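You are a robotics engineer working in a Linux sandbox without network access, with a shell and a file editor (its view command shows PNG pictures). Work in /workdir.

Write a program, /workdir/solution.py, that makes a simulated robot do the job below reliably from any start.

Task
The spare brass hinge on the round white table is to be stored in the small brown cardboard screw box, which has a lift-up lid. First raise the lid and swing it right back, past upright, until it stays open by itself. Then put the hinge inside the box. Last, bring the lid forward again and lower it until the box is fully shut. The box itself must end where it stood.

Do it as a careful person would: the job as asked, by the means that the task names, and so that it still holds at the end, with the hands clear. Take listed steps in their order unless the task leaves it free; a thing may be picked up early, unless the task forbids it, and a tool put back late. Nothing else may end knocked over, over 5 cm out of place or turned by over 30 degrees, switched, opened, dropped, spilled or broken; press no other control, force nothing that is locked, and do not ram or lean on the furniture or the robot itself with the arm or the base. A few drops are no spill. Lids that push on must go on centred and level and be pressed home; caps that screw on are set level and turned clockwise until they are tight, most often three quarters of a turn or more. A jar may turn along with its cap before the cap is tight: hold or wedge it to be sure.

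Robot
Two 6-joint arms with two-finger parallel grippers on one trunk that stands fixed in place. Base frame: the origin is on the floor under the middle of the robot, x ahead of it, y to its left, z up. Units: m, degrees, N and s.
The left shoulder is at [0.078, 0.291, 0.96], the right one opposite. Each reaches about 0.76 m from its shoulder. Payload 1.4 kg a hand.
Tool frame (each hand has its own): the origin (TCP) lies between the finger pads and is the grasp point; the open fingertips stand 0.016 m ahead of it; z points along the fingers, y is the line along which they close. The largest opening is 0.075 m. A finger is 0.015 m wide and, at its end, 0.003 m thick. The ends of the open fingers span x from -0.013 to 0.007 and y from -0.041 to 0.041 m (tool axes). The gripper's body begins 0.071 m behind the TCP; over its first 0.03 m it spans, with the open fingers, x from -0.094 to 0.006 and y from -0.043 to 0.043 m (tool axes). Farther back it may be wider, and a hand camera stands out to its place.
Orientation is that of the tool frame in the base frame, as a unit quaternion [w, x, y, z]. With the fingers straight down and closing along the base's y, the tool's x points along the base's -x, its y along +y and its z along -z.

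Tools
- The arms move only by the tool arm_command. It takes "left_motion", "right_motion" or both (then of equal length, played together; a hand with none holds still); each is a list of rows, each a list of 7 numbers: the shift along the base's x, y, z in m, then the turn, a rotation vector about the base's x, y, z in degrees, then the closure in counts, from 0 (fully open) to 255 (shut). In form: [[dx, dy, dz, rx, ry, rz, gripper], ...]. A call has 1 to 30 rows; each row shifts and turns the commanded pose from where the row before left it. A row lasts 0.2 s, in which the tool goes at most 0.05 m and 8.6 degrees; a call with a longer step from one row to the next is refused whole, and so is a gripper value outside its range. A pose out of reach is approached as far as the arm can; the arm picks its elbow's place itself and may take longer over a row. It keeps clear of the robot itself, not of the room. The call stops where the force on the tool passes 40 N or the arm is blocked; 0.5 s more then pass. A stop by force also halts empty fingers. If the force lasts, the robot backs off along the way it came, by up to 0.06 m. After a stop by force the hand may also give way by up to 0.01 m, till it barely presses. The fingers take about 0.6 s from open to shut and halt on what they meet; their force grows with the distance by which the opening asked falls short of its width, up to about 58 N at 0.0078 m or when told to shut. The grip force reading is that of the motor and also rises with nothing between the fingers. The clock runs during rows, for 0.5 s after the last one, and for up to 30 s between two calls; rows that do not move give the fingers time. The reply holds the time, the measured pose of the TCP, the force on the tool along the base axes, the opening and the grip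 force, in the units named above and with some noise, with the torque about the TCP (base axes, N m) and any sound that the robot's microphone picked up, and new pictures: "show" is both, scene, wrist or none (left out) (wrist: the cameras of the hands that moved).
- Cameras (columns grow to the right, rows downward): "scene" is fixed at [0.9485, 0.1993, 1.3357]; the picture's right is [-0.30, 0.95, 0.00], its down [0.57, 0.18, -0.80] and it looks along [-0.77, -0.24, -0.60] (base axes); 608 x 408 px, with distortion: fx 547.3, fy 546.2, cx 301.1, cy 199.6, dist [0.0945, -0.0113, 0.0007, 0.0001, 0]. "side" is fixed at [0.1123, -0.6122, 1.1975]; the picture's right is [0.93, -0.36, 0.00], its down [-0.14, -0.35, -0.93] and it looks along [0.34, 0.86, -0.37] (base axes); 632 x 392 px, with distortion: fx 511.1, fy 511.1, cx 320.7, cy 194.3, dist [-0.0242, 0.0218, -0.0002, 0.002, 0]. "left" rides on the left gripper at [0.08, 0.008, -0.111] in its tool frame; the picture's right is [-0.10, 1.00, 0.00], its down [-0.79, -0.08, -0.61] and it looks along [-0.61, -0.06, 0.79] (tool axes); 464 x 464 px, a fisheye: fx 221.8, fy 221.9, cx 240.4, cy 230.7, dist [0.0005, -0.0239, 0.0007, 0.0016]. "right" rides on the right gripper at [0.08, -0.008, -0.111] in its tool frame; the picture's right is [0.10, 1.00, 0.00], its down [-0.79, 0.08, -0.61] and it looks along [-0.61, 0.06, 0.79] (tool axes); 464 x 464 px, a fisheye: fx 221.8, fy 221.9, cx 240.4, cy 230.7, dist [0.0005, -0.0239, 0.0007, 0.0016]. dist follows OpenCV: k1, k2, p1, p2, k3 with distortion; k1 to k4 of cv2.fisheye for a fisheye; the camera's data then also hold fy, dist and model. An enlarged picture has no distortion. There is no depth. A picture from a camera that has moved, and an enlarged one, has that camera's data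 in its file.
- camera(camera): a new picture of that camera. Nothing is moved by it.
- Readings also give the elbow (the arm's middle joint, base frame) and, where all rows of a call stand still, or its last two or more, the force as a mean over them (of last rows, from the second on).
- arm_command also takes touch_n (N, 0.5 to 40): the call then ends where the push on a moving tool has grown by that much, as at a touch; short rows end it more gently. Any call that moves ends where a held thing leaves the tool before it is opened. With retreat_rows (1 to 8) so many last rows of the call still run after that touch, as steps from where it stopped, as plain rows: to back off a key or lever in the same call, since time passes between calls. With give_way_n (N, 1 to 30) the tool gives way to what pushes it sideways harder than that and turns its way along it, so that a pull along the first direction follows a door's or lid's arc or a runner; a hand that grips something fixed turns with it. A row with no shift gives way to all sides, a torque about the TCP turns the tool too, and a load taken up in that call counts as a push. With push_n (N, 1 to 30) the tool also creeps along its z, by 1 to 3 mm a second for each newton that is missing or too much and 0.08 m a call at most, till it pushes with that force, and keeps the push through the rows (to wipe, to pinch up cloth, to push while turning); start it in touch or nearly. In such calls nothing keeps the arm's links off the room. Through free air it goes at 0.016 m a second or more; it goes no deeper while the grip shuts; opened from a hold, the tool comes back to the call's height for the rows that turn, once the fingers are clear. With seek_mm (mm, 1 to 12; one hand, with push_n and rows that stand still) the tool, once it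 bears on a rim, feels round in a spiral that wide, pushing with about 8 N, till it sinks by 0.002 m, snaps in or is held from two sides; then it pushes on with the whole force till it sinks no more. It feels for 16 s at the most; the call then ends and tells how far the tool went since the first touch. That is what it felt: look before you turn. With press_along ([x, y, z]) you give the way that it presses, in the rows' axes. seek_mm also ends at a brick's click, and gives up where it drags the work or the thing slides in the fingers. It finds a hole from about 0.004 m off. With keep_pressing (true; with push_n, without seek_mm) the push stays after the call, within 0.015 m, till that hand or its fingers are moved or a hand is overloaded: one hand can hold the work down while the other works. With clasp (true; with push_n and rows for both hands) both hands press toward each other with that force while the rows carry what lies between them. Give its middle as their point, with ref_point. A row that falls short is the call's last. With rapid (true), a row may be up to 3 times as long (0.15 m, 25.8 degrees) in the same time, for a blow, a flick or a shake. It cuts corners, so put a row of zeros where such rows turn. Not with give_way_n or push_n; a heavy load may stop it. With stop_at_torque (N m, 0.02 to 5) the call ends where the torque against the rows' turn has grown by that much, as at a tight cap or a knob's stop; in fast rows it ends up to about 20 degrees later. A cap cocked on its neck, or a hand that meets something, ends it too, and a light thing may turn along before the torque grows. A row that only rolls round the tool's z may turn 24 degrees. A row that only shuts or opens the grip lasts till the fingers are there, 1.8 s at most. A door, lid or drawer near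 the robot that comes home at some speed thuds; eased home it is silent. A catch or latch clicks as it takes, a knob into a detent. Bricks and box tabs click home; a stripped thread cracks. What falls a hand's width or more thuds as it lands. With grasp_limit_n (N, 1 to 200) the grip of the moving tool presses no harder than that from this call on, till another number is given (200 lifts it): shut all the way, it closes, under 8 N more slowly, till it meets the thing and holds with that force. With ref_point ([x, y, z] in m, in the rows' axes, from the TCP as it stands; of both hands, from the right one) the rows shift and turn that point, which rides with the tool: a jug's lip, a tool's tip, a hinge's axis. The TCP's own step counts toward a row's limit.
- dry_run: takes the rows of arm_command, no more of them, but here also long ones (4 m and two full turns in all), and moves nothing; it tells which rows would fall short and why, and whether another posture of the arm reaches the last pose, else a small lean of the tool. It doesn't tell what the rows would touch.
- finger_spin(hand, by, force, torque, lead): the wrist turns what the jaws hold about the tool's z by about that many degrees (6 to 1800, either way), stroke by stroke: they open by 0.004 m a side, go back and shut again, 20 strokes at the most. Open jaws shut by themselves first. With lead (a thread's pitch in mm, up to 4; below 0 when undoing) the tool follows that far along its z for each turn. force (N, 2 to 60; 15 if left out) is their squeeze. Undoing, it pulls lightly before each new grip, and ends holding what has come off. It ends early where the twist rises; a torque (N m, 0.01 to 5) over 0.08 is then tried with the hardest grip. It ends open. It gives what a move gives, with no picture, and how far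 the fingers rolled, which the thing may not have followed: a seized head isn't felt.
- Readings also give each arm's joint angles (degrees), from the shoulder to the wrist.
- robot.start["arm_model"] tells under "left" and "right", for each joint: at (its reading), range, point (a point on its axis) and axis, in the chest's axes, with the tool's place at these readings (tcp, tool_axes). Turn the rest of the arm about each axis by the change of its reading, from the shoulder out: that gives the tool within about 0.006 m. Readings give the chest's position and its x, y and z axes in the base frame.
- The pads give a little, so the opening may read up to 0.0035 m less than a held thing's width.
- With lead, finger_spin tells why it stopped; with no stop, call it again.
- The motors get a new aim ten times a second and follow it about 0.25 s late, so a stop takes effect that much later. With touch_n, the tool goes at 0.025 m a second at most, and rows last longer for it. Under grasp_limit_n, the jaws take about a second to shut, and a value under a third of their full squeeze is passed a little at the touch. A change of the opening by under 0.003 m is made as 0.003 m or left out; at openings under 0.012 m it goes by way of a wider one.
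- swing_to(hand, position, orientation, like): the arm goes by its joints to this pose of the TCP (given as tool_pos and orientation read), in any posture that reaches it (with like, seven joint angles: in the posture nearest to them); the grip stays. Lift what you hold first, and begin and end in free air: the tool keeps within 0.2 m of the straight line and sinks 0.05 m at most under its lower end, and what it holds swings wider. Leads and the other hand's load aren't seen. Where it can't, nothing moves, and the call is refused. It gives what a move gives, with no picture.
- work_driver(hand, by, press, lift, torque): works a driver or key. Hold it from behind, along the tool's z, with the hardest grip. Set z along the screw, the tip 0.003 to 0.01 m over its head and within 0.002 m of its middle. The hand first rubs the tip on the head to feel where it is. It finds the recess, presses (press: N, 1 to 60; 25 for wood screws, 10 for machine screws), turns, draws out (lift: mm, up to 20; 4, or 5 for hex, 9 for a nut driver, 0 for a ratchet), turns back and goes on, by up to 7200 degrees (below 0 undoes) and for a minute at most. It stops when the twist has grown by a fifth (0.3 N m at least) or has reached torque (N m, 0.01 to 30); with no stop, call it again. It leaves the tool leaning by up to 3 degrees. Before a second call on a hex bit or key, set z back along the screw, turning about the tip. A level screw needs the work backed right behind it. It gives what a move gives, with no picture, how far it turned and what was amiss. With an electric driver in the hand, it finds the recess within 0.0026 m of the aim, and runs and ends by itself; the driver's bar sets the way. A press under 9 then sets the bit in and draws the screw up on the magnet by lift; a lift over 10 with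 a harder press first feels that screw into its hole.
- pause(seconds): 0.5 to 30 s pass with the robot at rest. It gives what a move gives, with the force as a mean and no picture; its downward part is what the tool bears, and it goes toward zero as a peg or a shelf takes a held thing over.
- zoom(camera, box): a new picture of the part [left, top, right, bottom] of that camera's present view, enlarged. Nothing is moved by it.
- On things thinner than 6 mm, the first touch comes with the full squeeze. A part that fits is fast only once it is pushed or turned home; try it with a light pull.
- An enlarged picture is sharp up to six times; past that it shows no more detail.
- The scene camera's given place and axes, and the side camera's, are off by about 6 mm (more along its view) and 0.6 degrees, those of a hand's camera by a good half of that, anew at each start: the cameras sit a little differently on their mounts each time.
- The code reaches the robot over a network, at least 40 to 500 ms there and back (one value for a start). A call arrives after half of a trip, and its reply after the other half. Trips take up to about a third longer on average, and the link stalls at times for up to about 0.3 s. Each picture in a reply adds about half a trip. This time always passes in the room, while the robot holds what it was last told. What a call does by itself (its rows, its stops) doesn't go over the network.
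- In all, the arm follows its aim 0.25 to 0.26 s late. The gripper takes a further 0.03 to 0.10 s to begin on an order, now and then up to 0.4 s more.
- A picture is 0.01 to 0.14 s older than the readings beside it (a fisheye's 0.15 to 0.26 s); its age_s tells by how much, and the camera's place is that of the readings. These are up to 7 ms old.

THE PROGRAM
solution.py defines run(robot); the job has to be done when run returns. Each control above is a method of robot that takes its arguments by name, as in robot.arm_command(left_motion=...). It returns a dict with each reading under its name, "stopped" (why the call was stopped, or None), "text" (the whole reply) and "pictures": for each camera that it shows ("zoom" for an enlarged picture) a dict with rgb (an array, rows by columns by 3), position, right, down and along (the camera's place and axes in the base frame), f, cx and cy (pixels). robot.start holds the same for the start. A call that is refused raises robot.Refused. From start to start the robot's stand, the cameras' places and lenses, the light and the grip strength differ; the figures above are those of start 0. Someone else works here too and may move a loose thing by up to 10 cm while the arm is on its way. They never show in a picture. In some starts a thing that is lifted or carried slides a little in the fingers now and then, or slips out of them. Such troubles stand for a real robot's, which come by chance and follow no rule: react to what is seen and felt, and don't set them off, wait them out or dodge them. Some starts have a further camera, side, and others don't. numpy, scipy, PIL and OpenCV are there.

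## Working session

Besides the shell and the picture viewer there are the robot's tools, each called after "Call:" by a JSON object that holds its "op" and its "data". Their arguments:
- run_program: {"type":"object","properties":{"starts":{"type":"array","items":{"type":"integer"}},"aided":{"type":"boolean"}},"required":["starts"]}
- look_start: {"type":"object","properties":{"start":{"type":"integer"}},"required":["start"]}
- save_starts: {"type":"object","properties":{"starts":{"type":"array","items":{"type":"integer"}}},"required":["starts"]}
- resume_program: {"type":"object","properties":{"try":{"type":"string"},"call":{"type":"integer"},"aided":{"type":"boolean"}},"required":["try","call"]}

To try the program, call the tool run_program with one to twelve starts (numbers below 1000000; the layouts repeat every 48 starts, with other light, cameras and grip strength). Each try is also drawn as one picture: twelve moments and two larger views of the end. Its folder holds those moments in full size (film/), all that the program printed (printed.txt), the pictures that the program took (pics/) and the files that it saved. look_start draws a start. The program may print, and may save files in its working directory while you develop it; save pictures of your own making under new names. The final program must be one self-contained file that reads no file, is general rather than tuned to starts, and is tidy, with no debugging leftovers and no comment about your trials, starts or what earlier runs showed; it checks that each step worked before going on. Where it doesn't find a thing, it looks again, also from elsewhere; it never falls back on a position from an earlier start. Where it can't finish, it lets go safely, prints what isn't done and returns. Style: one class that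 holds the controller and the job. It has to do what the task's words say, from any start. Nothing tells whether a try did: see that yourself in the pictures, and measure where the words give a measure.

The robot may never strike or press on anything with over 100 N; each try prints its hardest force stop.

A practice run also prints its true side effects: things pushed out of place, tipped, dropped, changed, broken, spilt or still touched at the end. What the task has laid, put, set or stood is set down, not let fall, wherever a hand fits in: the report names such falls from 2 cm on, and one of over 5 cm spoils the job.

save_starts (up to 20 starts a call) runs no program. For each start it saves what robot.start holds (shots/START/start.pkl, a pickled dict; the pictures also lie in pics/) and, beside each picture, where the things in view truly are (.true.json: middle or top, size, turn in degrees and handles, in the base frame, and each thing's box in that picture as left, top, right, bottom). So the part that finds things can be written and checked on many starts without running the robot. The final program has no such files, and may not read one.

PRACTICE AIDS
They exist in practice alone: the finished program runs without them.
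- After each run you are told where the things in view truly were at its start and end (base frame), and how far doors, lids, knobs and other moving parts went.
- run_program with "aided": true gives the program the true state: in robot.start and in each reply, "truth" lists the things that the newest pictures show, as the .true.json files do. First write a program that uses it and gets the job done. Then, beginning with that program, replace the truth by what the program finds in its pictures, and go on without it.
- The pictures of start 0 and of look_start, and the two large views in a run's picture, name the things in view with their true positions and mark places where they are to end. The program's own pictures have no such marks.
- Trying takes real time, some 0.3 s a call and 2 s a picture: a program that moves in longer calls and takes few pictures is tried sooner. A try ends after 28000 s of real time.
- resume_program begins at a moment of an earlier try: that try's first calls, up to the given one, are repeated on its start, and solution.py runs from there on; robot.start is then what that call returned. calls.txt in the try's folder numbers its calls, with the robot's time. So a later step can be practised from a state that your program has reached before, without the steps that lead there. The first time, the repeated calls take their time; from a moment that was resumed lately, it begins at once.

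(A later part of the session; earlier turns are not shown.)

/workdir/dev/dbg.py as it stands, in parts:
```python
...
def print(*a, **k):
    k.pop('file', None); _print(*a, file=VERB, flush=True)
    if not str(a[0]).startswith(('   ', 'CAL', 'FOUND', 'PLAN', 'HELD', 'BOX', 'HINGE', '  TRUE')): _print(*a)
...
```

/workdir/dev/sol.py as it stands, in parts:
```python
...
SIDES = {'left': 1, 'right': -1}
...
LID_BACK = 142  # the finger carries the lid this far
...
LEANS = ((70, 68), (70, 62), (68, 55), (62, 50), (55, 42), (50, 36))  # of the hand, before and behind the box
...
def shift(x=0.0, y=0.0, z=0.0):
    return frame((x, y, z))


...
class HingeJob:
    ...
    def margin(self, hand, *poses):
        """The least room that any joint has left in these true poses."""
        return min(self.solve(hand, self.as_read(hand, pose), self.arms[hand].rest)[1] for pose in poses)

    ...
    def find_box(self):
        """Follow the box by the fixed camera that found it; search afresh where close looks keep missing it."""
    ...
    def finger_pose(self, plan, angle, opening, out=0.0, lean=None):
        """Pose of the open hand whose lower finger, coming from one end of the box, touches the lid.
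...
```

```bash
cd /workdir; sed -n 420,760p dev/sol.py
```

```text
        arm = self.arms[hand]
        return frame(pose[:3, 3] + arm.offset, arm.twist @ pose[:3, :3])

    def as_read(self, hand, pose):
        arm = self.arms[hand]
        return frame(pose[:3, 3] - arm.offset, arm.twist.T @ pose[:3, :3])

    def send(self, hand, aims, rest=1):
        """Command the arm through these aims; a stop on the way raises RuntimeError."""
        arm = self.arms[hand]
        closure = round(255 * (1 - arm.gap / FULL_GAP))
        rows = []
        for aim in aims:
            row = step_between(arm.aim, aim)
            count = 1 + int(max(norm(row[:3]) / 0.045, norm(row[3:]) / 8))
            rows += [[*(row / count).tolist(), closure]] * count
            arm.aim = aim
        rows += [[0, 0, 0, 0, 0, 0, closure]] * rest
        for first in range(0, len(rows), 30):
            self.state = self.robot.arm_command(**{f'{hand}_motion': rows[first:first + 30]})
            if self.state['stopped'] or any('out of reach' in key for key in self.state):
                arm.aim = self.reading(hand)
                raise RuntimeError(f"the {hand} arm stopped: {self.state['stopped'] or 'out of reach'}")

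    def route(self, hand, poses, step):
        """Aims along straight lines through the poses, which lead each joint by its friction."""
        here = self.reading(hand)
        angles = self.solve(hand, here)[0]
        lead = self.solve(hand, self.arms[hand].aim, angles)[0] - angles
        aims = []
        for pose in poses:
            goal, first = self.as_read(hand, pose), angles
            last, room = self.solve(hand, goal, first)
            if room < -OVERREACH:
                raise RuntimeError(f'a pose is beyond the reach of the {hand} arm')
            count = 1 + int(max(apart(goal, here)[0] / step, abs(last - first).max() / 6))
            for part in np.arange(1, count + 1) / count:
                seed = first + part * (last - first)
                between = frame((here + part * (goal - here))[:3, 3], self.forward(hand, seed)[0][:3, :3])
                change = self.solve(hand, between, seed)[0] - angles
                lead = np.clip(lead + 2 * change, -JOINT_LAG, JOINT_LAG)
                angles = angles + change
                aims.append(self.forward(hand, angles + lead)[0])
            here = goal
        return aims

    def follow(self, hand, poses, step=0.025):
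        self.send(hand, self.route(hand, poses, step))
        if apart(self.tool(hand), poses[-1])[0] > HELD_UP:
            raise RuntimeError(f'the {hand} arm was held up on its way')

    def choose(self, plans):
        """The best rated plan whose poses keep the arm off the robot's body, if possible with room to spare.

        Where the same setback keeps coming, the runners-up get their turn.
        """
        ranked = sorted((plan for plan in plans if plan.room > 0), key=lambda plan: -plan.rating)
        first = self.setbacks[:-1].count(self.setbacks[-1]) % 3 if self.setbacks else 0
        for spare, plan in itertools.product((0.02, 0), ranked[first:10] + ranked[:first]):
            with suppress(RuntimeError, self.robot.Refused):
                aims = self.route(plan.hand, [shift(x=-spare) @ pose for pose in plan.poses], 0.05)
                aims = [self.arms[plan.hand].aim, *aims[::-1][::1 + len(aims) // 30][::-1]]
                rows = [[*step_between(a, b).tolist(), 0] for a, b in zip(aims, aims[1:])]
                if 'fall short' not in ' '.join(self.robot.dry_run(**{f'{plan.hand}_motion': rows})):
                    return plan
        return None

    def settle(self, hand, pose, step=0.01):
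        """Go to a pose, and correct what the readings show to be left."""
        aim = pose
        for _ in range(4):
            self.follow(hand, [aim], step)
            error = (pose - self.tool(hand))[:3, 3]
            if norm(error) < 0.003:
                return
            aim = frame(0.6 * error) @ aim

    def lower(self, hand, pose):
        """Sink to a pose in short steps, steering by shoulder and wrist; False if something bears the tool.

        The elbow is left alone: nearly straight, it follows small corrections only by jerks.
        """
        steering, heights = [0, 1, 3], []
        patience = round(12 * norm((pose[:3, 3] - self.arms[hand].points[1])[:2]))  # steps that friction may hold
        for _ in range(50):
            error = (pose - self.tool(hand))[:3, 3]
            if error[2] > -0.0015:
                return True
            sinking = norm(error[:2]) < 0.0025
            if sinking:
                heights.append(-error[2])
                if len(heights) > patience and heights[-1 - patience] - heights[-1] < 0.002:
                    break
            step = np.r_[np.clip(0.7 * error[:2], -0.003, 0.003), -0.003 if sinking else -0.0007]
            angles = self.solve(hand, self.arms[hand].aim)[0]
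            angles[steering] += np.degrees(np.linalg.solve(self.forward(hand, angles)[1][:3, steering], step))
            self.send(hand, [self.forward(hand, angles)[0]])
        return False

    def grip(self, hand, gap):
        self.arms[hand].gap = gap
        self.send(hand, [], rest=6)

    def holding(self, hand):
        return self.arms[hand].gap == 0 and self.state[f'{hand}_finger_gap'] > 0.002

    def raised(self, hand, pose, lift):
        """A pose lifted by this much, or by as much of it as the arm can reach."""
        while lift > 0 and self.margin(hand, shift(z=lift) @ pose) < 0:
            lift -= 0.01
        return shift(z=max(lift, 0)) @ pose

    def rise(self, hand, height=0.16):
        """Lift the hand straight up to this height over the table."""
        lift = self.box[2, 3] + height - self.tool(hand)[2, 3] if self.box is not None else 0
        if lift > 0.015:
            self.follow(hand, [self.raised(hand, self.tool(hand), lift)], 0.015)

    def withdraw(self, hand):
        """Draw a hand that is down at the work back along its fingers, and up."""
        if self.box is not None and self.tool(hand)[2, 3] < self.box[2, 3] + 0.14:
            self.follow(hand, [self.tool(hand) @ shift(z=-0.055)], 0.008)
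            self.rise(hand)

    def by_shoulder(self, hand, ahead, outward, up):
        return self.as_true(hand, frame(self.arms[hand].points[1] + [ahead, SIDES[hand] * outward, up], DOWN))

    def park(self, hand):
        """Take the hand up and to its own side, clear of the work and of the cameras' view.

        Here in free air it shows whether a stop has put the commanded pose out of step with the arm.
        """
        arm, pose = self.arms[hand], self.by_shoulder(hand, 0.2, 0.06, 0.04)
        if apart(self.tool(hand), pose)[0] > 0.04:
            with suppress(RuntimeError):
                self.rise(hand)
            self.send(hand, self.route(hand, [pose], 0.025))
            error = step_between(self.as_read(hand, pose), self.reading(hand))
            if norm(error[:3]) > FREE_LAG:
                arm.aim = frame(arm.aim[:3, 3] + error[:3], turn(*error[3:]) @ arm.aim[:3, :3])

    # ---- Seeing

    def eye(self, camera):
        """True pose of a camera."""
        if camera not in SIDES:
            return camera_pose(self.lenses[camera])
        arm = self.arms[camera]
        return self.tool(camera) @ frame(arm.mount_error) @ arm.mount

    def view_of(self, camera, picture):
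        pose = camera_pose(picture)
        if camera in SIDES:
            pose = self.tool(camera) @ frame(self.arms[camera].mount_error) @ inv(self.reading(camera)) @ pose
        return analyse(picture, pose)

    def enlarge(self, camera, spots, border):
        """An enlarged view round these pixels, or None if they lie outside the camera's picture."""
        lens = self.lenses[camera]
        low, high = spots.min(0), spots.max(0)
        room = min((high - low).max() * (0.5 + border), 0.63 * lens['f'])
        low, high = (np.clip((low + high) / 2 + way * room, 0, lens['rgb'].shape[1::-1]) for way in (-1, 1))
        centre = np.array([lens['cx'], lens['cy']])
        extent = np.maximum(centre - low, high - centre)
        extent *= min(1, WIDEST_ZOOM * lens['f'] / norm(extent))
        low, high = (np.clip(corner, centre - extent, centre + extent).astype(int) for corner in (low, high))
        if (high - low).min() < max(room, 12):
            return None
        reply = self.robot.zoom(camera=camera, box=[*low.tolist(), *high.tolist()])
        return self.view_of(camera, reply['pictures']['zoom'])

    def come_to_rest(self):
        self.state = self.robot.pause(seconds=0.5)

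    def aim_at(self, camera, pose, points, border):
        return self.enlarge(camera, project(self.lenses[camera], apply(inv(self.eye(camera)) @ pose, points)), border)

    def calibrate(self, hand):
        """Measure where the hand's camera really sits, from the fingertips seen against the table beside the box."""
        arm = self.arms[hand]
        if arm.calibrated:
            return
        arm.gap = FULL_GAP
        tips = np.array([TIP_CORNER * [1, -1, 1], TIP_CORNER])
        spot = apply(self.box, (0, SIDES[hand] * 0.19, 0))
        heading = self.heading(hand, spot)
        for back, aside in itertools.product((0.05, 0.09, 0.01, 0.13), (0, 0.04, -0.04)):
            pose = frame(spot + heading @ [-back, aside * SIDES[hand], 0.15], heading @ DOWN)
            if self.margin(hand, pose) < 5:
                continue
            with suppress(RuntimeError):
                self.follow(hand, [pose])
            self.come_to_rest()
            view = self.aim_at(hand, self.tool(hand), tips, 0.22)
            found = fingertip_pixels(view.picture, pixels(view, self.tool(hand), tips))
            if found is None:
                continue
            eye = inv(self.tool(hand)) @ view.pose
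            lines = [eye[:3, :3] @ sight_line(view.picture, pixel) for pixel in found]
            across = [np.eye(3) - np.outer(line, line) for line in lines]
            misses = np.concatenate([plane @ (tip - eye[:3, 3]) for plane, tip in zip(across, tips)])
            error = np.linalg.lstsq(np.vstack(across), misses, rcond=None)[0]
            if norm(np.vstack(across) @ error - misses) < 0.0007 and norm(error) < 0.022:
                arm.mount_error, arm.calibrated = error, True
                return
        raise RuntimeError(f'the {hand} camera did not show its fingertips clearly')

    def correct(self, hand, seen, true):
        """Correct an arm's readings so that a thing seen at one pose lies at its true one."""
        arm, tool = self.arms[hand], true @ inv(seen) @ self.tool(hand)
        arm.offset = tool[:3, 3] - self.reading(hand)[:3, 3]
        arm.twist = tool[:3, :3] @ self.reading(hand)[:3, :3].T

    def survey(self, camera, shape, choices):
        """Fit a shape to each brown patch that a camera sees; choices are guesses at the shape's own angles.

        A known box is left out of the picture, and is the reference for what a hand's camera sees.
        """
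        self.come_to_rest()
        box = self.box is not None and self.track(
            camera, box_shape, self.box, [(self.lid,)], (4, 45 if camera in SIDES else 20))
        hidden = (box.pose, box_shape(*box.angles)) if box else (None, [])
        whole = self.view_of(camera, self.robot.camera(camera=camera)['pictures'][camera])
        lean = 4 if camera in SIDES else 0.7
        spread = [lean, lean, 15, 30, 30, 30] + [10] * len(choices[0])
        for patch in blobs(blacked_out(whole, *hidden), 5)[:6]:
            view = self.enlarge(camera, patch[:, 0], 0.3)
            view = view and blacked_out(view, *hidden)
            for hull in sorted(blobs(view, 15), key=cv2.contourArea)[-1:] if view else ():
                guesses = [(pose, angles) for angles in choices for pose in blob_poses(view, hull, shape(*angles))]
                fit = best_fit(view, shape, guesses, spread, 20)
                if fit and fit.share > CLEAR_SHARE and fit.purity > 0.7 and fit.pose[2, 2] > 0.98:
                    if camera in SIDES:
                        fit.pose = self.box @ inv(box.pose) @ fit.pose if box else levelled(fit.pose, view.pose[:3, 3])
                    yield fit

    def search(self, shape, choices, heights):
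        """Look from place to place for a thing that stands between two heights; gives the camera and the fit.

        A doubtful fit is taken only if the next cameras do no better. Where close looks keep missing
        the thing, the first cameras are passed over.
        """
        found = []
        passed = max(self.misses[shape] - 2, 0) % 6
        for number, camera in enumerate(itertools.islice(self.viewpoints(), passed, None)):
            found += [(camera, fit) for fit in self.survey(camera, shape, choices)
                      if heights[0] < fit.pose[2, 3] < heights[1]]
            found.sort(key=lambda item: -item[1].share * item[1].purity)
            if found and found[0][1].purity > 0.9 - 0.04 * number:
                break
        for hand in SIDES:
            self.park(hand)
        return found[0] if found else (None, None)

    def track(self, camera, shape, pose, choices=((),), stray=(4, 20), hidden=None):
        """Look for a thing near a pose, which may be off by about stray (degrees, millimetres), more after a miss."""
        self.come_to_rest()
        stray = (4, 45) if self.misses[shape] else stray
        corners = np.concatenate([solid for angles in choices for solid in shape(*angles)])
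        view = self.aim_at(camera, pose, corners, 0.1 + stray[1] / 100)
        if view is None:
            return None
        if hidden:
            view = blacked_out(view, *hidden)
        reach = 2 * int(stray[1] / 1000 * view.picture['f'] / norm(pose[:3, 3] - view.pose[:3, 3]) + 1)
        spread = [stray[0]] * 3 + [stray[1]] * 3 + [20] * len(choices[0])
        fit = best_fit(view, shape, [(pose, angles) for angles in choices], spread, reach)
        return fit if fit and fit.share > 0.2 and fit.purity > (0.65 if fit.share > 0.35 else 0.95) else None

    def viewpoints(self):
        """The cameras to search with: the fixed ones, the parked hands', and then the hands' from elsewhere."""
        yield from self.fixed_cameras
        for hand in SIDES:
            self.park(hand)
            yield hand
        for hand in SIDES:
            for ahead, outward in ((0.25, -0.12), (0.33, -0.2), (0.35, 0.0)):
                with suppress(RuntimeError):
                    self.follow(hand, [self.by_shoulder(hand, ahead, outward, -0.05)])
                yield hand
            self.park(hand)

    def find_box(self):
        """Follow the box by the fixed camera that found it; search afresh where close looks keep missing it."""
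        lids = [(lid,) for lid in ([self.lid] if self.lid_known else LID_ANGLES)]
        if self.box is None or self.misses[box_shape] > 1:
            self.box = None
            for arm in self.arms.values():
                arm.offset, arm.twist = np.zeros(3), np.eye(3)
            camera, fit = self.search(box_shape, lids, self.state['chest position'][2] - WORK_DEPTHS)
            if not fit:
                raise RuntimeError('the box was not found')
            self.box = self.home = levelled(fit.pose)
            self.witness = camera if camera in self.fixed_cameras else None
        elif self.witness:
            fit = self.track(self.witness, box_shape, self.box, lids, (2, 20))
            if fit and fit.share > CLEAR_SHARE:
                self.box = self.on_table(fit.pose)

    def on_table(self, pose):
        return shift(z=self.home[2, 3] - pose[2, 3]) @ levelled(pose)

    def find_hinge(self):
        fit = self.search(hinge_shape, [()], self.box[2, 3] + TABLE_DOUBT)[1]
        if not fit:
            if self.transfer:
                self.sweep_wall(self.transfer.end)
            raise RuntimeError('the hinge was not found lying flat')
        self.hinge = self.on_table(fit.pose)

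    def see_box(self, hand, lids=None, stray=(4, 20), hidden=None):
        """Correct a hand by a look at the box, and measure the lid's angle; gives the fit."""
        fit = self.track(hand, box_shape, self.box, [(lid,) for lid in lids or [self.lid]], stray, hidden)
        if not fit:
            self.misses[box_shape] += 1
            raise RuntimeError('the box was not seen where it was expected')
        self.misses[box_shape] = 0
        self.correct(hand, fit.pose, self.box)
        self.lid = fit.angles[0]
        return fit

    def see_hinge(self, hand, stray=(4, 20)):
        """Follow the hinge by a look from a hand, and correct that hand's height and tilt by it."""
        fit = self.track(hand, hinge_shape, self.hinge, stray=stray, hidden=(self.box, box_shape(self.lid)))
        if not fit or fit.pose[2, 2] < 0.98 or apart(fit.pose, self.hinge)[1] > 3 * stray[0]:
            self.misses[hinge_shape] += 1
            raise RuntimeError('the hinge no longer lay where it had been seen')
        self.misses[hinge_shape] = 0
        self.hinge = self.on_table(fit.pose)
        self.correct(hand, fit.pose, self.hinge)

    def brass_in_box(self, plan):
        """Look into the box: the share of its floor that broad patches of brass cover. The screws are narrow."""
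        hand = plan.hand
        self.rise(hand)
        self.follow(hand, [self.raised(hand, self.box @ shift(z=0.08) @ plan.bed @ plan.grasp, 0.04)])
        self.see_box(hand)
        view = self.aim_at(hand, self.box, box_shape(0)[0], 0.1)
        x, y = np.meshgrid(np.arange(-28, 29), np.arange(-48, 49))
        floor = np.column_stack([x.ravel() / 1000, y.ravel() / 1000, np.full(x.size, SCREWS_TOP)])
        spots = pixels(view, self.box, floor).T[::-1]
```

```bash
cd /workdir; sed -n 760,1070p dev/sol.py
```

```text
        spots = pixels(view, self.box, floor).T[::-1]
        brown, bright = (map_coordinates(layer, spots, order=1).reshape(x.shape) for layer in (view.brown, view.bright))
        brass = ((brown > 0.5) | (bright > 0.8)).astype(np.uint8)
        return cv2.morphologyEx(brass, cv2.MORPH_OPEN, np.ones((9, 9), np.uint8)).mean()

    # ---- The lid

    def finger_pose(self, plan, angle, opening, out=0.0, lean=None):
        """Pose of the open hand whose lower finger, coming from one end of the box, touches the lid.

        It opens the lid from under the flap and shuts it by the lid's own outer face.
        """
        side = SIDES[plan.hand]
        lean = lean or np.interp(angle, (60, 150), plan.leans)
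        rotation = turn(z=side * np.interp(angle, (60, 150), (5, 0))) @ turn(x=-side * lean) @ DOWN
        edge = [TIP_HALF_WIDTH if opening else -TIP_HALF_WIDTH, side * FULL_GAP / 2, TIP_AHEAD]
        radius = np.interp(angle, (0, 30), (0.0775, 0.073)) if opening else 0.054
        touch = LID_PIVOT + turn(y=-angle) @ [radius, side * (0.042 + out), 0]
        return self.box @ frame(touch - rotation @ edge, rotation)

    def plan_stroke(self, first, last, opening):
        """Choose the hand, and how flat it lies in front of and behind the box.

        The poses lead from beside the lid along its arc, off it again and to a place for a last look.
        """
        plans = [SimpleNamespace(hand=hand, leans=leans) for hand in SIDES for leans in LEANS]
        for plan in plans:
            clear = last - 15 if opening else last + 20
            plan.poses = [shift(z=0.03) @ self.finger_pose(plan, first, opening, 0.07),
                          *(self.finger_pose(plan, angle, opening, out) for angle, out in (
                              (first, 0.04), (first, 0), (80, 0), (last, 0), (clear, 0), (clear, 0.06))),
                          self.finger_pose(plan, 60, True, 0.07, lean=40)]
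            plan.room = self.margin(plan.hand, *plan.poses)
            plan.rating = min(plan.room, 6) + sum(plan.leans) / 20 + plan.room / 100
        plan = self.choose(plans)
        if plan is None:
            raise RuntimeError('the lid was out of reach')
        return plan

    def stroke(self, plan, lead, last, opening):
        """Bring the finger in at this lead from the lid's present angle, and carry the lid along its arc."""
        hand = plan.hand
        for lift in (0.05, 0):
            self.follow(hand, [self.raised(hand, plan.poses[0], lift)])
            self.see_box(hand)
        first = lead + (self.lid if self.lid > LID_AJAR else 0)
        self.settle(hand, self.finger_pose(plan, first, opening, 0.04))
        self.see_box(hand, stray=(2, 8))
        self.settle(hand, self.finger_pose(plan, first, opening, 0.025))
        self.lid_known = False
        self.follow(hand, [self.finger_pose(plan, first, opening)], 0.005)
        arc = np.linspace(first, last, 2 + int(abs(last - first) / 4))[1:]
        self.follow(hand, [self.finger_pose(plan, angle, opening) for angle in arc])
        self.follow(hand, plan.poses[-3:-1], 0.01)

    def swing_lid(self, opening):
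        """Swing the lid wide open or shut, and measure it; after a stroke that broke off, only measure it."""
        lead, last = (-10, LID_BACK) if opening else (24, -2)
        plan = self.plan_stroke(self.lid + lead, last, opening)
        hand = plan.hand
        self.arms[hand].gap = FULL_GAP
        self.calibrate(hand)
        if self.lid_known:
            self.stroke(plan, lead, last, opening)
        self.follow(hand, plan.poses[-1:])
        fit = self.see_box(hand, LID_ANGLES)
        self.lid_known = True
        if self.lid < LID_OPEN if opening else self.lid > LID_SHUT:
            raise RuntimeError(f'the lid stood at {self.lid:.0f} degrees')
        if not opening and fit.purity < 0.85:
            raise RuntimeError('the outline was not that of a shut box')

    # ---- The hinge

    def clearance(self, pose):
        """How far the hand in this pose keeps from the box and its open lid."""
        x, y, z = apply(inv(self.box) @ pose, HAND_BULK).T
        top = BOX_HEIGHT + np.maximum(LID_PIVOT[0] - x, 0) * np.tan(np.radians(180 - LID_OPEN))
        back = LID_PIVOT[0] - LID_LENGTH - FLAP_LENGTH
        return np.max([abs(y) - BOX_HALF_LENGTH, x - BOX_HALF_WIDTH, back - x, z - top], 0).min()

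    def hinge_end(self):
        """At which end of the box the hinge lies: 1 or -1."""
        return np.copysign(1, apply(inv(self.box), self.hinge[:3, 3])[1])

    def transfers(self):
        """Ways to fetch the hinge: the hand, its pose on the knuckle (hinge frame), the hinge's pose in the box."""
        end = self.hinge_end()
        for hand, heading, pitch in itertools.product(SIDES, (0, 180), (0, 10, -10, 20, 30)):
            rotation = turn(z=heading) @ turn(y=-pitch) @ DOWN
            grasp = frame(LEAF * UP - rotation @ [0.005 * np.sign(pitch), 0, TIP_AHEAD], rotation)
            at_hinge = [shift(z=lift) @ self.hinge @ grasp for lift in (0.08, 0, 0.08)]
            reach = min(self.margin(hand, *at_hinge[:2]), 1000 * self.clearance(at_hinge[1]))
            for way, roll in itertools.product((90, -90), (ENTRY_ROLL, -ENTRY_ROLL)) if reach > 0 else ():
                bed = frame(rotation=turn(y=-roll) @ turn(z=way))
                at_box = [self.box @ shift(0, y, z) @ bed @ grasp
                          for y, z in ((end * BESIDE_BOX, 0.09), (0, 0.09), (0, 0.02))]
                room = min(reach, self.margin(hand, *at_box))
                yield SimpleNamespace(hand=hand, grasp=grasp, bed=bed, end=end, poses=at_hinge + at_box,
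                                      room=room, rating=min(room, 12) + min(room, 40) / 50 - abs(pitch) / 5)

    def plan_drag(self, spot, hand, lean, leaf):
        """Poses in which a fingertip comes down on one leaf and slides the hinge toward a spot."""
        place, tip = self.hinge[:3, 3], apply(self.hinge, (0, leaf * HINGE_HALF_WIDTH / 2, LEAF))
        way = (spot - place) * min(1, 0.08 / norm(spot - place))
        rotation = self.heading(hand, place) @ turn(y=-lean) @ DOWN
        touch = tip - rotation @ [TIP_HALF_WIDTH * np.sign(lean), 0, TIP_AHEAD]
        poses = [frame(touch + part * way + lift * UP, rotation) for part, lift in (
            (0, 0.06), (0, 0.025), (0, -0.006), (0.1, -0.01), (1, -0.01), (1, 0.05))]
        room = min(self.margin(hand, *poses), 1000 * min(map(self.clearance, poses)))
        behind_knuckle = (place - tip) @ way > 0
        return SimpleNamespace(hand=hand, lean=lean, leaf=leaf, poses=poses, room=room,
                               rating=min(room, 15) + 3 * behind_knuckle + lean / 20)

    def drag_hinge(self, spot):
        """Slide a hinge that is too far off, or too close to the box or the robot, to where it can be grasped."""
        ways = itertools.product(SIDES, (35, 15, -15, -30), (1, -1))
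        plan = self.choose(self.plan_drag(spot, *way) for way in ways)
        if plan is None:
            raise RuntimeError('the hinge was out of reach')
        hand = plan.hand
        self.calibrate(hand)
        self.arms[hand].gap = DRAG_GAP
        self.follow(hand, [self.raised(hand, plan.poses[0], 0.06)])
        for stage in (0, 1):
            self.follow(hand, [plan.poses[stage]], 0.015)
            self.see_hinge(hand)
            plan = self.plan_drag(spot, hand, plan.lean, plan.leaf)
        self.lower(hand, plan.poses[2])
        self.follow(hand, plan.poses[3:], 0.005)

    def see_grasp(self, plan):
        """Measure how the hinge sits in the hand."""
        fit = self.track(plan.hand, hinge_shape, self.tool(plan.hand) @ inv(plan.held), stray=(3, 6))
        if not self.holding(plan.hand):
            raise RuntimeError('the hand was empty')
        if not fit:
            raise RuntimeError('the hinge did not sit well in the hand')
        plan.held = inv(fit.pose) @ self.tool(plan.hand)

    def pick_hinge(self, plan):
        """Come down by stages, looking at each, and lift the hinge by its knuckle."""
        hand = plan.hand
        self.arms[hand].gap = PICK_GAP
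        self.follow(hand, [self.raised(hand, shift(z=0.08) @ self.hinge @ plan.grasp, 0.02)])
        for height, stray in ((0.05, (4, 20)), (0.02, (2, 8))):
            self.see_hinge(hand, stray)
            self.follow(hand, [shift(z=height) @ self.hinge @ plan.grasp], 0.01)
        self.see_hinge(hand, (2, 8))
        self.lower(hand, shift(z=-0.006) @ self.hinge @ plan.grasp)
        self.grip(hand, 0)
        plan.held, plan.source = plan.grasp, self.reading(hand)
        self.transfer, self.approaches = plan, 0
        self.follow(hand, [shift(z=0.04) @ self.hinge @ plan.grasp], 0.008)
        self.see_grasp(plan)

    def put_hinge(self, plan):
        """The hinge is almost as wide as the box, so it goes in tilted, low edge first."""
        hand = plan.hand

        def over_box(height, toward_high_edge=0.0, along=0.0):
            return self.box @ shift(-toward_high_edge * np.sign(plan.bed[0, 2]), along, height) @ plan.bed @ plan.held

        droop = HINGE_HALF_WIDTH * abs(plan.bed[0, 2])
        clear = BOX_HEIGHT + droop
        self.arms[hand].offset, self.arms[hand].twist = plan.correction
        lifted = self.raised(hand, self.hinge @ plan.grasp, 0.075)
        self.follow(hand, [lifted, over_box(clear + 0.03, along=plan.end * BESIDE_BOX)], 0.015)
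        self.see_grasp(plan)
        for height, stray in ((0.032, (2, 10)), (0.018, (1.5, 5))):
            self.follow(hand, [over_box(clear + height, 0.003)], 0.01)
            self.see_box(hand, None, stray, (self.tool(hand) @ inv(plan.held), hinge_shape()))
        for height, offset in ((BOX_HEIGHT + 0.002, 0.003), (BOX_HEIGHT - droop - 0.006, -0.002)):
            if not self.lower(hand, over_box(height, offset)):
                raise RuntimeError("the hinge caught on the box's rim")
        self.lower(hand, over_box(SCREWS_TOP + droop, 0.001))
        self.grip(hand, RELEASE_GAP)
        self.withdraw(hand)

    def store_hinge(self):
        """Bring the hinge into the box, unless an earlier attempt has left it there."""
        if self.transfer and self.brass_in_box(self.transfer) > BRASS_GLIMPSE:
            self.clear_rim(self.transfer.end)
            if self.brass_in_box(self.transfer) > BRASS_SHARE:
                return
        self.find_hinge()
        self.approaches += 1
        plan = self.choose(self.transfers()) if self.approaches % DRAG_EVERY else None
        if plan is None:
            self.drag_hinge(apply(self.box, (-BOX_HALF_WIDTH, 3 * BOX_HALF_LENGTH * self.hinge_end(), 0)))
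            raise RuntimeError('the hinge could not be grasped where it lay, and was slid to a clear spot')
        self.calibrate(plan.hand)
        self.brass_in_box(plan)  # this look corrects the hand for the box
        plan.correction = self.arms[plan.hand].offset, self.arms[plan.hand].twist
        self.pick_hinge(plan)
        self.put_hinge(plan)
        if self.brass_in_box(plan) < BRASS_SHARE:
            raise RuntimeError('the hinge was not seen in the box')

    # ---- Putting right what has fallen or been nudged

    def push(self, plans, gap):
        """Let the fingertips down beside a wall of the box, and take them through the best plan's poses."""
        plan = self.choose(plans)
        if plan is None:
            raise RuntimeError('the wall of the box was out of reach')
        hand = plan.hand
        self.calibrate(hand)
        self.arms[hand].gap = gap
        self.follow(hand, [self.raised(hand, plan.poses[0], 0.05)])
        self.see_box(hand)
        self.settle(hand, plan.poses[0])
        if self.lower(hand, plan.poses[1]):
            self.follow(hand, plan.poses[2:], 0.004)

    def push_wall(self, side, goal, run_up, stances):
        """Push with two fingertips toward the wall that faces this way, up to where the box's goal pose has it.

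        A stance is the edge of the fingers that leads (1: the straight one) and their lean away from the wall.
        """
        plans, depth = [], BOX_HALF_LENGTH if side % 180 else BOX_HALF_WIDTH
        for hand, (edge, lean), roll in itertools.product(SIDES, stances, (0, 20, -20)):
            rotation = turn(x=roll) @ turn(y=lean) @ turn(z=90 - 90 * edge) @ DOWN
            touch = frame([depth, 0, 0.03] - rotation @ [edge * TIP_HALF_WIDTH, 0, TIP_AHEAD], rotation)
            poses = [box @ frame(rotation=turn(z=side)) @ shift(gap, 0, lift) @ touch for box, gap, lift in (
                (self.box, run_up, 0.07), (self.box, run_up, 0), (goal, 0, 0), (goal, 0.015, 0), (goal, 0.015, 0.07))]
            room = self.margin(hand, *poses)
            plans.append(SimpleNamespace(hand=hand, poses=poses, room=room, rating=min(room, 15) - abs(roll) / 5))
        self.push(plans, PUSH_GAP)

    def clear_rim(self, end):
        """Push in what a fallen hinge may have left hanging over this end of the box."""
        with suppress(RuntimeError):
            self.push_wall(90 * end, self.box @ shift(y=-0.003 * end), 0.05, ((-1, 30), (1, 0)))
        self.let_go()

    def sweep_wall(self, end):
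        """Run a fingertip forward along this end of the box, so that a fallen hinge which leans there sinks flat."""
        plans = []
        for hand, lean, pitch in itertools.product(SIDES, (35, 25), (30, 15, 0)):
            rotation = turn(x=-end * lean) @ turn(y=-pitch) @ DOWN
            touch = frame([0, end * (BOX_HALF_LENGTH + 0.014), 0.014] - rotation @ [0, 0, TIP_AHEAD], rotation)
            poses = [self.box @ shift(x, 0, lift) @ touch
                     for x, lift in ((-0.07, 0.07), (-0.07, 0), (0.06, 0), (0.06, 0.07))]
            room = self.margin(hand, *poses)
            plans.append(SimpleNamespace(hand=hand, poses=poses, room=room, rating=min(room, 12) + (lean + pitch) / 10))
        self.push(plans, DRAG_GAP)

    def restore_box(self):
        """Check that the box stands where it stood, and push it back if it has been nudged away."""
        x, y, _ = apply(inv(self.home), self.box[:3, 3])
        if max(abs(y), -x) > BOX_DRIFT:
            self.push_wall(90 * np.sign(y) if abs(y) > -x else 180, self.home, 0.02, ((1, 0), (1, 25), (-1, 30)))
            raise RuntimeError('the box had been nudged and was pushed back')
        if np.hypot(x, y) > BOX_ASTRAY:
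            raise RuntimeError('the box stood too far forward')

    # ---- The job

    def let_go(self):
        """Lay a hinge that is still held back where it was taken, and draw both hands away."""
        self.come_to_rest()
        for hand, arm in self.arms.items():
            if self.holding(hand):
                source = self.as_true(hand, self.transfer.source)
                with suppress(RuntimeError):
                    self.rise(hand, 0.11)
                    self.follow(hand, [self.raised(hand, source, lift) for lift in (0.08, 0.02)], 0.015)
                self.lower(hand, source)
            if arm.gap == 0:
                self.grip(hand, RELEASE_GAP)
            with suppress(RuntimeError):
                self.withdraw(hand)
            self.park(hand)

    def persist(self, step):
        """Try a step, each time from parked hands and a new look at the box, until it has worked."""
        self.setbacks = []
        while len(self.setbacks) < ATTEMPTS:
            try:
                if self.box is not None:
                    self.let_go()
                self.find_box()
                step()
                return True
            except (RuntimeError, self.robot.Refused) as mishap:
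                self.setbacks.append(str(mishap))
                print(f'Setback: {mishap}.')
        return False

    def run(self):
        steps = [('opening the lid', lambda: self.swing_lid(opening=True)),
                 ('putting the hinge into the box', self.store_hinge),
                 ('shutting the lid', lambda: self.swing_lid(opening=False)),
                 ('leaving the box where it stood', self.restore_box)]
        while steps and self.persist(steps[0][1]):
            steps.pop(0)
        if steps:
            with suppress(RuntimeError, self.robot.Refused):
                self.let_go()
        print('Not done: ' + ', '.join(name for name, _ in steps) if steps else 'The hinge is in the shut box.')


def run(robot):
    HingeJob(robot).run()
```

View /workdir/runs/061_start5144/film.png

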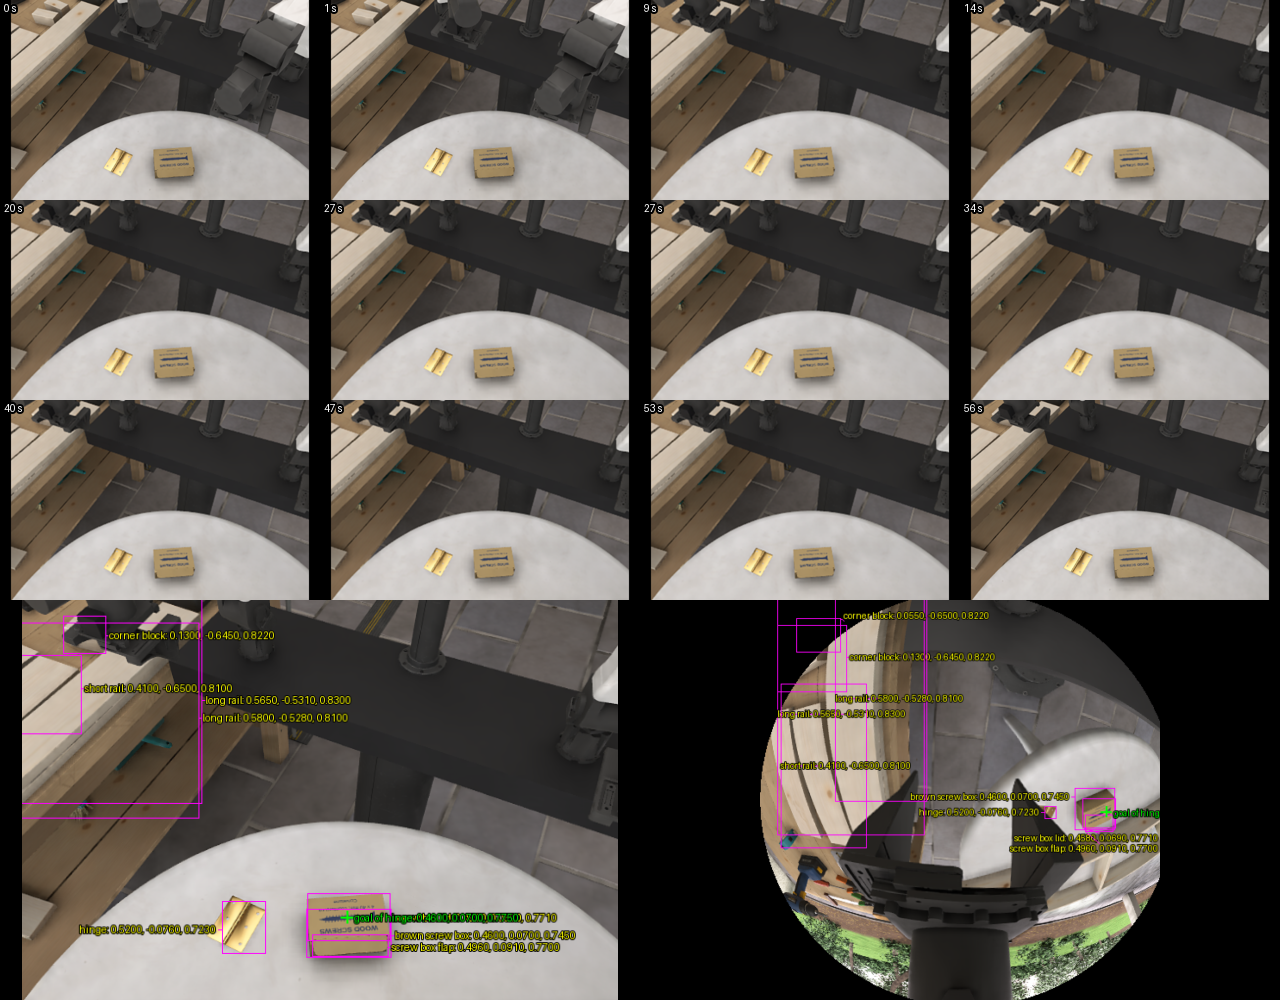

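Call:
{"op": "save_starts", "data": {"starts": [5144]}}

```text
shots/5144: start.pkl, pics/000_scene.true.json, pics/000_right.true.json, pics/000_left.true.json, pics/000_side.true.json
```

```bash
cd /workdir; cat dev/b2.py; ls runs/061_start5144/pics; cat dev/dbg.py; cat shots/5144/pics/000_scene.true.json | head -60
```

```text
exec(open('dev/sol.py').read())
import pickle,time
np.set_printoptions(suppress=True,linewidth=200,precision=1)
def job(n): return HingeJob(SimpleNamespace(start=pickle.load(open(f'shots/{n}/start.pkl','rb'))))
if __name__=='__main__':
    j=job(3); B=frame((.41,.07,.72),turn(z=30))
    print(j.arms['right'].rest,j.arms['right'].axes[5],j.arms['right'].tool[:3,2])
    for y in(90,-90): print(y,j.solve('right',B@shift(z=.12)@frame(rotation=turn(z=y)@DOWN)))
    rng=np.random.default_rng(0);bad=0;t=time.time();N=0
    for n in range(10):
        j=job(n)
        for h in SIDES:
            for k in range(40):
                q=rng.uniform([-40,10,25,-80,35,-115],[70,70,170,85,145,115]); P=j.forward(h,q)[0]
                if P[2,2]>-.3: continue
                a,m=j.solve(h,P); N+=1
                if abs(a-q).max()>1: bad+=1; bad<6 and print(h,q,a,m)
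    print(bad,N,(time.time()-t)/N)
000_left.json
000_left.png
000_right.json
000_right.png
000_scene.json
000_scene.png
000_side.json
000_side.png
002_scene.json
002_scene.png
003_zoom.json
003_zoom.png
004_zoom.json
004_zoom.png
005_zoom.json
005_zoom.png
006_zoom.json
006_zoom.png
007_zoom.json
007_zoom.png
013_zoom.json
013_zoom.png
017_zoom.json
017_zoom.png
020_zoom.json
020_zoom.png
024_zoom.json
024_zoom.png
027_zoom.json
027_zoom.png
031_zoom.json
031_zoom.png
034_zoom.json
034_zoom.png
038_zoom.json
038_zoom.png
041_zoom.json
041_zoom.png
045_zoom.json
045_zoom.png
048_zoom.json
048_zoom.png
052_zoom.json
052_zoom.png
055_zoom.json
055_zoom.png
059_zoom.json
059_zoom.png


# ======== development wrapper ========
import pickle, traceback, time
np.set_printoptions(suppress=True, linewidth=200, precision=1)
LOG = []
VERB = open('verbose.txt', 'w'); _print = print
def print(*a, **k):
    k.pop('file', None); _print(*a, file=VERB, flush=True)
    if not str(a[0]).startswith(('   ', 'CAL', 'FOUND', 'PLAN', 'HELD', 'BOX', 'HINGE', '  TRUE')): _print(*a)
_best_fit = best_fit
def best_fit(view, shape, guesses, spread, reach):
    fit = _best_fit(view, shape, guesses, spread, reach)
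    LOG.append(dict(picture={k: (cv2.imencode('.png', v)[1] if k == 'rgb' else v) for k, v in view.picture.items()}, pose=view.pose, shape=shape.__name__, guesses=guesses, spread=spread, reach=reach, fit=fit and vars(fit), tag=JOB.stack[:]))
    if fit: print('   fit#%d %s n=%d share %.2f purity %.2f' % (len(LOG) - 1, shape.__name__[:-6], fit.count, fit.share, fit.purity), fit.angles)
    return fit
class Dbg(HingeJob):
    stack = []
    def truth(s, tag=''):
        if 'truth' not in s.robot.start: return
        T = {}
        for c in [c for c in s.lenses if c not in SIDES]:
            for t in s.robot.camera(camera=c)['truth']: T.setdefault(t['name'], t)
            if 'hinge' in T and 'brown screw box' in T: break
        g = lambda n, *k: [T[n].get(x) for x in k] if n in T else None
        print('  TRUE', tag, 'lid', g('screw box lid', 'now'), g('screw box flap', 'now'), 'box', g('brown screw box', 'centre', 'yaw', 'tilt'), 'hinge', g('hinge', 'centre', 'yaw', 'tilt'))
    def correct(s, hand, seen, true):
        a = s.tool(hand); super().correct(hand, seen, true); b = s.tool(hand)
        print('   corr', hand, s.box[:3, :3].T @ (b - a)[:3, 3] * 1000, s.box[:3, :3].T @ turn_vector(b @ inv(a)), 'tot', s.arms[hand].offset * 1000, turn_vector(s.arms[hand].twist))
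    def follow(s, hand, poses, step=0.025):
        try: super().follow(hand, poses, step)
        finally:
            B = s.box if s.box is not None else np.eye(4); t = s.tool(hand); q = s.solve(hand, s.reading(hand))[0]
            print('   go %s t=%.0f' % (hand[0], s.state['time_s']), apply(inv(B), poses[-1][:3, 3]) * 1000, 'err', B[:3, :3].T @ (t - poses[-1])[:3, 3] * 1000, B[:3, :3].T @ turn_vector(t @ inv(poses[-1])), 'lag', np.round(s.solve(hand, s.arms[hand].aim, q)[0] - q, 1), 'Fz', s.state[hand + '_wrist_force'][2], 'gap', s.state[hand + '_finger_gap'])
    def lower(s, hand, pose):
        out = []; send = s.send
        def spy(*a, **k):
            try: send(*a, **k)
            finally: out.append('%.1f,%.0f,%.0f' % tuple(s.box[:3, :3].T @ (s.tool(hand) - pose)[:3, 3] * 1000))
        s.send = spy
        try: r = super().lower(hand, pose)
        finally: del s.send; print('   low', ' '.join(out), 'Fz', s.state[hand + '_wrist_force'][2])
        return r
    def aim_at(s, *a):
        v = super().aim_at(*a); s.lastview = v; return v
    def keep(s, tag):
        v = s.lastview
        LOG.append(dict(picture={k: (cv2.imencode('.png', x)[1] if k == 'rgb' else x) for k, x in v.picture.items()}, pose=v.pose, shape='box_shape', fit=None, box=s.box, tag=[tag])); print('   keep#%d' % (len(LOG) - 1))
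    def choose(s, plans):
        dr = s.robot.dry_run; n = []
        class R:
            Refused = s.robot.Refused
            def dry_run(self, **k):
                r = dr(**k); n.append(r['text'][:110]); return r
        robot, s.robot = s.robot, R()
        try: return super().choose(plans)
        finally: s.robot = robot; print('   dry', len(n), n[:3])
EMPTY = False
def _wrap(name, show):
    f = getattr(Dbg, name)
    def g(s, *a, **k):
        s.stack.append(name)
        try:
            r = f(s, *a, **k); show(s, r, *a, **k); return r
        except RuntimeError as e:
            print('   FAIL', name, e); raise
        finally: s.stack.pop()
    setattr(Dbg, name, g)
_wrap('search', lambda s, r, *a, **k: r[1] and print('FOUND', a[0].__name__[:3], r[0], np.round(r[1].pose[:3, 3] * 1000), turn_vector(r[1].pose), round(r[1].share, 2), round(r[1].purity, 2)))
def _p(T): return '%s yaw %.1f' % (np.round(T[:3, 3], 3).tolist(), np.degrees(np.arctan2(T[1, 0], T[0, 0])))
def _g(G): return '%s %s' % (G[:3, 3] * 1000, turn_vector(G[:3, :3] @ DOWN))
_wrap('find_box', lambda s, r: print('BOX', _p(s.box), round(s.lid, 1), s.witness, 'off', np.round(apart(s.box, s.home) * [1000, 1], 1)))
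_wrap('find_hinge', lambda s, r, *a, **k: print('HINGE', s.hinge is not None and _p(s.hinge)))
_wrap('calibrate', lambda s, r, h, *a: print('CAL', h, s.arms[h].mount_error * 1000))
_wrap('plan_stroke', lambda s, r, *a: print('STROKE', r.hand, r.leans, round(r.room)))
_wrap('choose', lambda s, r, *a: (r is None or hasattr(r, 'bed')) and print('PLAN', r and (r.hand, _g(r.grasp), turn_vector(r.bed), round(r.room))))
_wrap('swing_lid', lambda s, r, *a, **k: (print('LID', round(s.lid, 1)), s.truth()))
_wrap('see_grasp', lambda s, r, p: print('HELD', _g(p.held), s.state[p.hand + '_finger_gap']))
_wrap('pick_hinge', lambda s, r, *a: s.truth('picked'))
_wrap('put_hinge', lambda s, r, p, *a: s.truth('put'))
_wrap('brass_in_box', lambda s, r, p: (print('   BRASS', round(r, 2)), s.keep('inside' if s.transfer else 'empty')))
_wrap('let_go', lambda s, r: s.box is not None and s.truth('let go'))
_wrap('choose', lambda s, r, *a: r and 'push' in s.stack and print('PUSH', r.hand, turn_vector(inv(s.box) @ r.poses[0] @ frame(rotation=DOWN)), round(r.room)))
_wrap('push', lambda s, r, *a: s.truth('pushed'))
_wrap('drag_hinge', lambda s, r, *a: s.truth('drawn'))
_wrap('choose', lambda s, r, *a: hasattr(r, 'leaf') and print('DRAG', r.hand, r.lean, r.leaf, round(r.room)))
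def run(robot):
    global JOB
    if 'left' not in robot.start['pictures']:
        for c in ('scene', 'side', 'left', 'right'):
            try: robot.start['pictures'].update(robot.camera(camera=c)['pictures'])
            except robot.Refused: pass
    JOB = Dbg(robot)
    try: MAIN(JOB)
    except Exception: print(traceback.format_exc()[-500:])
    pickle.dump(LOG, open('log.pkl', 'wb'))
def MAIN(j): j.run()
{"time_s": 0.0, "things": [{"name": "screw box lid", "centre": [0.458, 0.069, 0.771], "handles": [[0.486, 0.085, 0.771]], "moves": "turns", "axis": [0.5, -0.87, 0.0], "pivot": [0.43, 0.053, 0.771], "now": -0.0, "shut_open": [0.0, 150.0], "box": [291, 299, 375, 347]}, {"name": "hinge", "centre": [0.52, -0.076, 0.723], "size": [0.034, 0.076, 0.007], "yaw": 90.0, "tilt": 0, "foot_top_z": [0.72, 0.727], "box": [204, 307, 248, 360]}, {"name": "brown screw box", "centre": [0.46, 0.07, 0.745], "size": [0.116, 0.07, 0.05], "yaw": 120.0, "tilt": 0, "foot_top_z": [0.72, 0.77], "box": [290, 315, 376, 364]}, {"name": "screw box flap", "centre": [0.496, 0.091, 0.77], "handles": [[0.506, 0.096, 0.769]], "moves": "turns", "axis": [-0.5, 0.87, 0.0], "pivot": [0.486, 0.085, 0.771], "now": 4.0, "shut_open": [90.0, 0.0], "box": [296, 341, 373, 363]}]}
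```

```bash
cd /workdir; cp dev/sol.py dev/sol_v7.py; cat > dev/m40.py <<'E'
def MAIN(j):
    j.find_box()
    print('box', j.box.round(4).tolist())
    for hand in SIDES:
        print(hand, j.arms[hand].points.round(3).tolist(), j.arms[hand].limits.tolist())
        for leans in LEANS:
            plan = SimpleNamespace(hand=hand, leans=leans)
            first,last,opening=-10,LID_BACK,True
            clear=last-15
            poses = [shift(z=0.03) @ j.finger_pose(plan, first, opening, 0.07),
                          *(j.finger_pose(plan, angle, opening, out) for angle, out in (
                              (first, 0.04), (first, 0), (80, 0), (last, 0), (clear, 0), (clear, 0.06))),
                          j.finger_pose(plan, 60, True, 0.07, lean=40)]
            print(hand, leans, [round(j.margin(hand,p),1) for p in poses])
E
cat dev/sol.py dev/dbg.py dev/m40.py > solution.py
```

```text
(no output)
```

Call:
{"op": "run_program", "data": {"starts": [5144], "aided": true}}

```text
start 5144: the program ran to its end; ended at 9 s after 9 calls; force stops 0; side effects: none; picture: runs/063_start5144/film.png
truly, at the start (base frame, m): screw box lid middle [0.458, 0.069, 0.771], turned to -0.0 degrees (shut 0.0, open 150.0); hinge middle [0.52, -0.076, 0.723], turned 90.0 degrees; brown screw box middle [0.46, 0.07, 0.745], turned 120.0 degrees; screw box flap middle [0.496, 0.091, 0.77], turned to 4.0 degrees (shut 90.0, open 0.0)
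truly, at the end (base frame, m): screw box lid middle [0.458, 0.069, 0.771], turned to -0.0 degrees (shut 0.0, open 150.0); hinge middle [0.52, -0.076, 0.723], turned 90.0 degrees; brown screw box middle [0.46, 0.07, 0.745], turned 120.0 degrees; corner block middle [0.13, -0.645, 0.822], turned 98.0 degrees; long rail middle [0.565, -0.531, 0.83], turned 180.0 degrees; short rail middle [0.41, -0.65, 0.81], turned -179.0 degrees; long rail middle [0.58, -0.528, 0.81], turned -180.0 degrees; screw box flap middle [0.496, 0.091, 0.77], turned to 4.0 degrees (shut 90.0, open 0.0); corner block middle [0.055, -0.65, 0.822], turned 85.0 degrees
truly, parts that move: screw box lid turns from 0 (shut) to 150 (open) degrees: -0 at the start, -0 to -0 on the way, -0 at the end; screw box flap turns from 90 (shut) to 0 (open) degrees: 4 at the start, 4 to 4 on the way, 4 at the end
box [[-0.87, 0.493, -0.0, 0.4582], [-0.493, -0.87, 0.0, 0.0697], [0.0, 0.0, 1.0, 0.7214], [0.0, 0.0, 0.0, 1.0]]
left [[0.06, 0.3, 0.919], [0.079, 0.294, 0.96], [0.146, 0.273, 1.215], [0.386, 0.196, 1.21], [0.424, 0.184, 1.136], [0.387, 0.196, 1.1]] [[-148.0, 173.0], [-88.0, 118.0], [32.0, 175.0], [-88.0, 88.0], [2.0, 178.0], [-118.0, 118.0]]
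left (70, 68) [-90, -90, -90, -90, -90, -90, -90, -90]
left (70, 62) [-90, -90, -90, -90, -90, -90, -90, -90]
left (68, 55) [-90, -90, -90, -90, -90, -90, -90, -90]
left (62, 50) [-90, -90, -90, -90, -90, -90, -90, -90]
left (55, 42) [-90, -90, -90, -90, -90, -90, -90, -90]
left (50, 36) [-90, -90, -90, -90, -90, -90, -90, -90]
right [[0.06, -0.3, 0.919], [0.075, -0.287, 0.96], [0.108, -0.259, 1.22], [0.298, -0.099, 1.265], [0.329, -0.073, 1.191], [0.298, -0.098, 1.156]] [[-148.0, 173.0], [-88.0, 118.0], [32.0, 175.0], [-88.0, 88.0], [2.0, 178.0], [-118.0, 118.0]]
right (70, 68) [-90, -90, -90, -90, -90, -90, -90, -90]
right (70, 62) [-90, -90, -90, -90, -90, -90, -90, -90]
right (68, 55) [-90, -90, -90, -90, -90, -90, -90, -90]
right (62, 50) [-90, -90, -90, -90, -90, -90, -90, -90]
right (55, 42) [-90, -90, -90, -90, -90, -90, -90, -90]
right (50, 36) [-90, -90, -90, -90, -90, -90, -90, -90]
```

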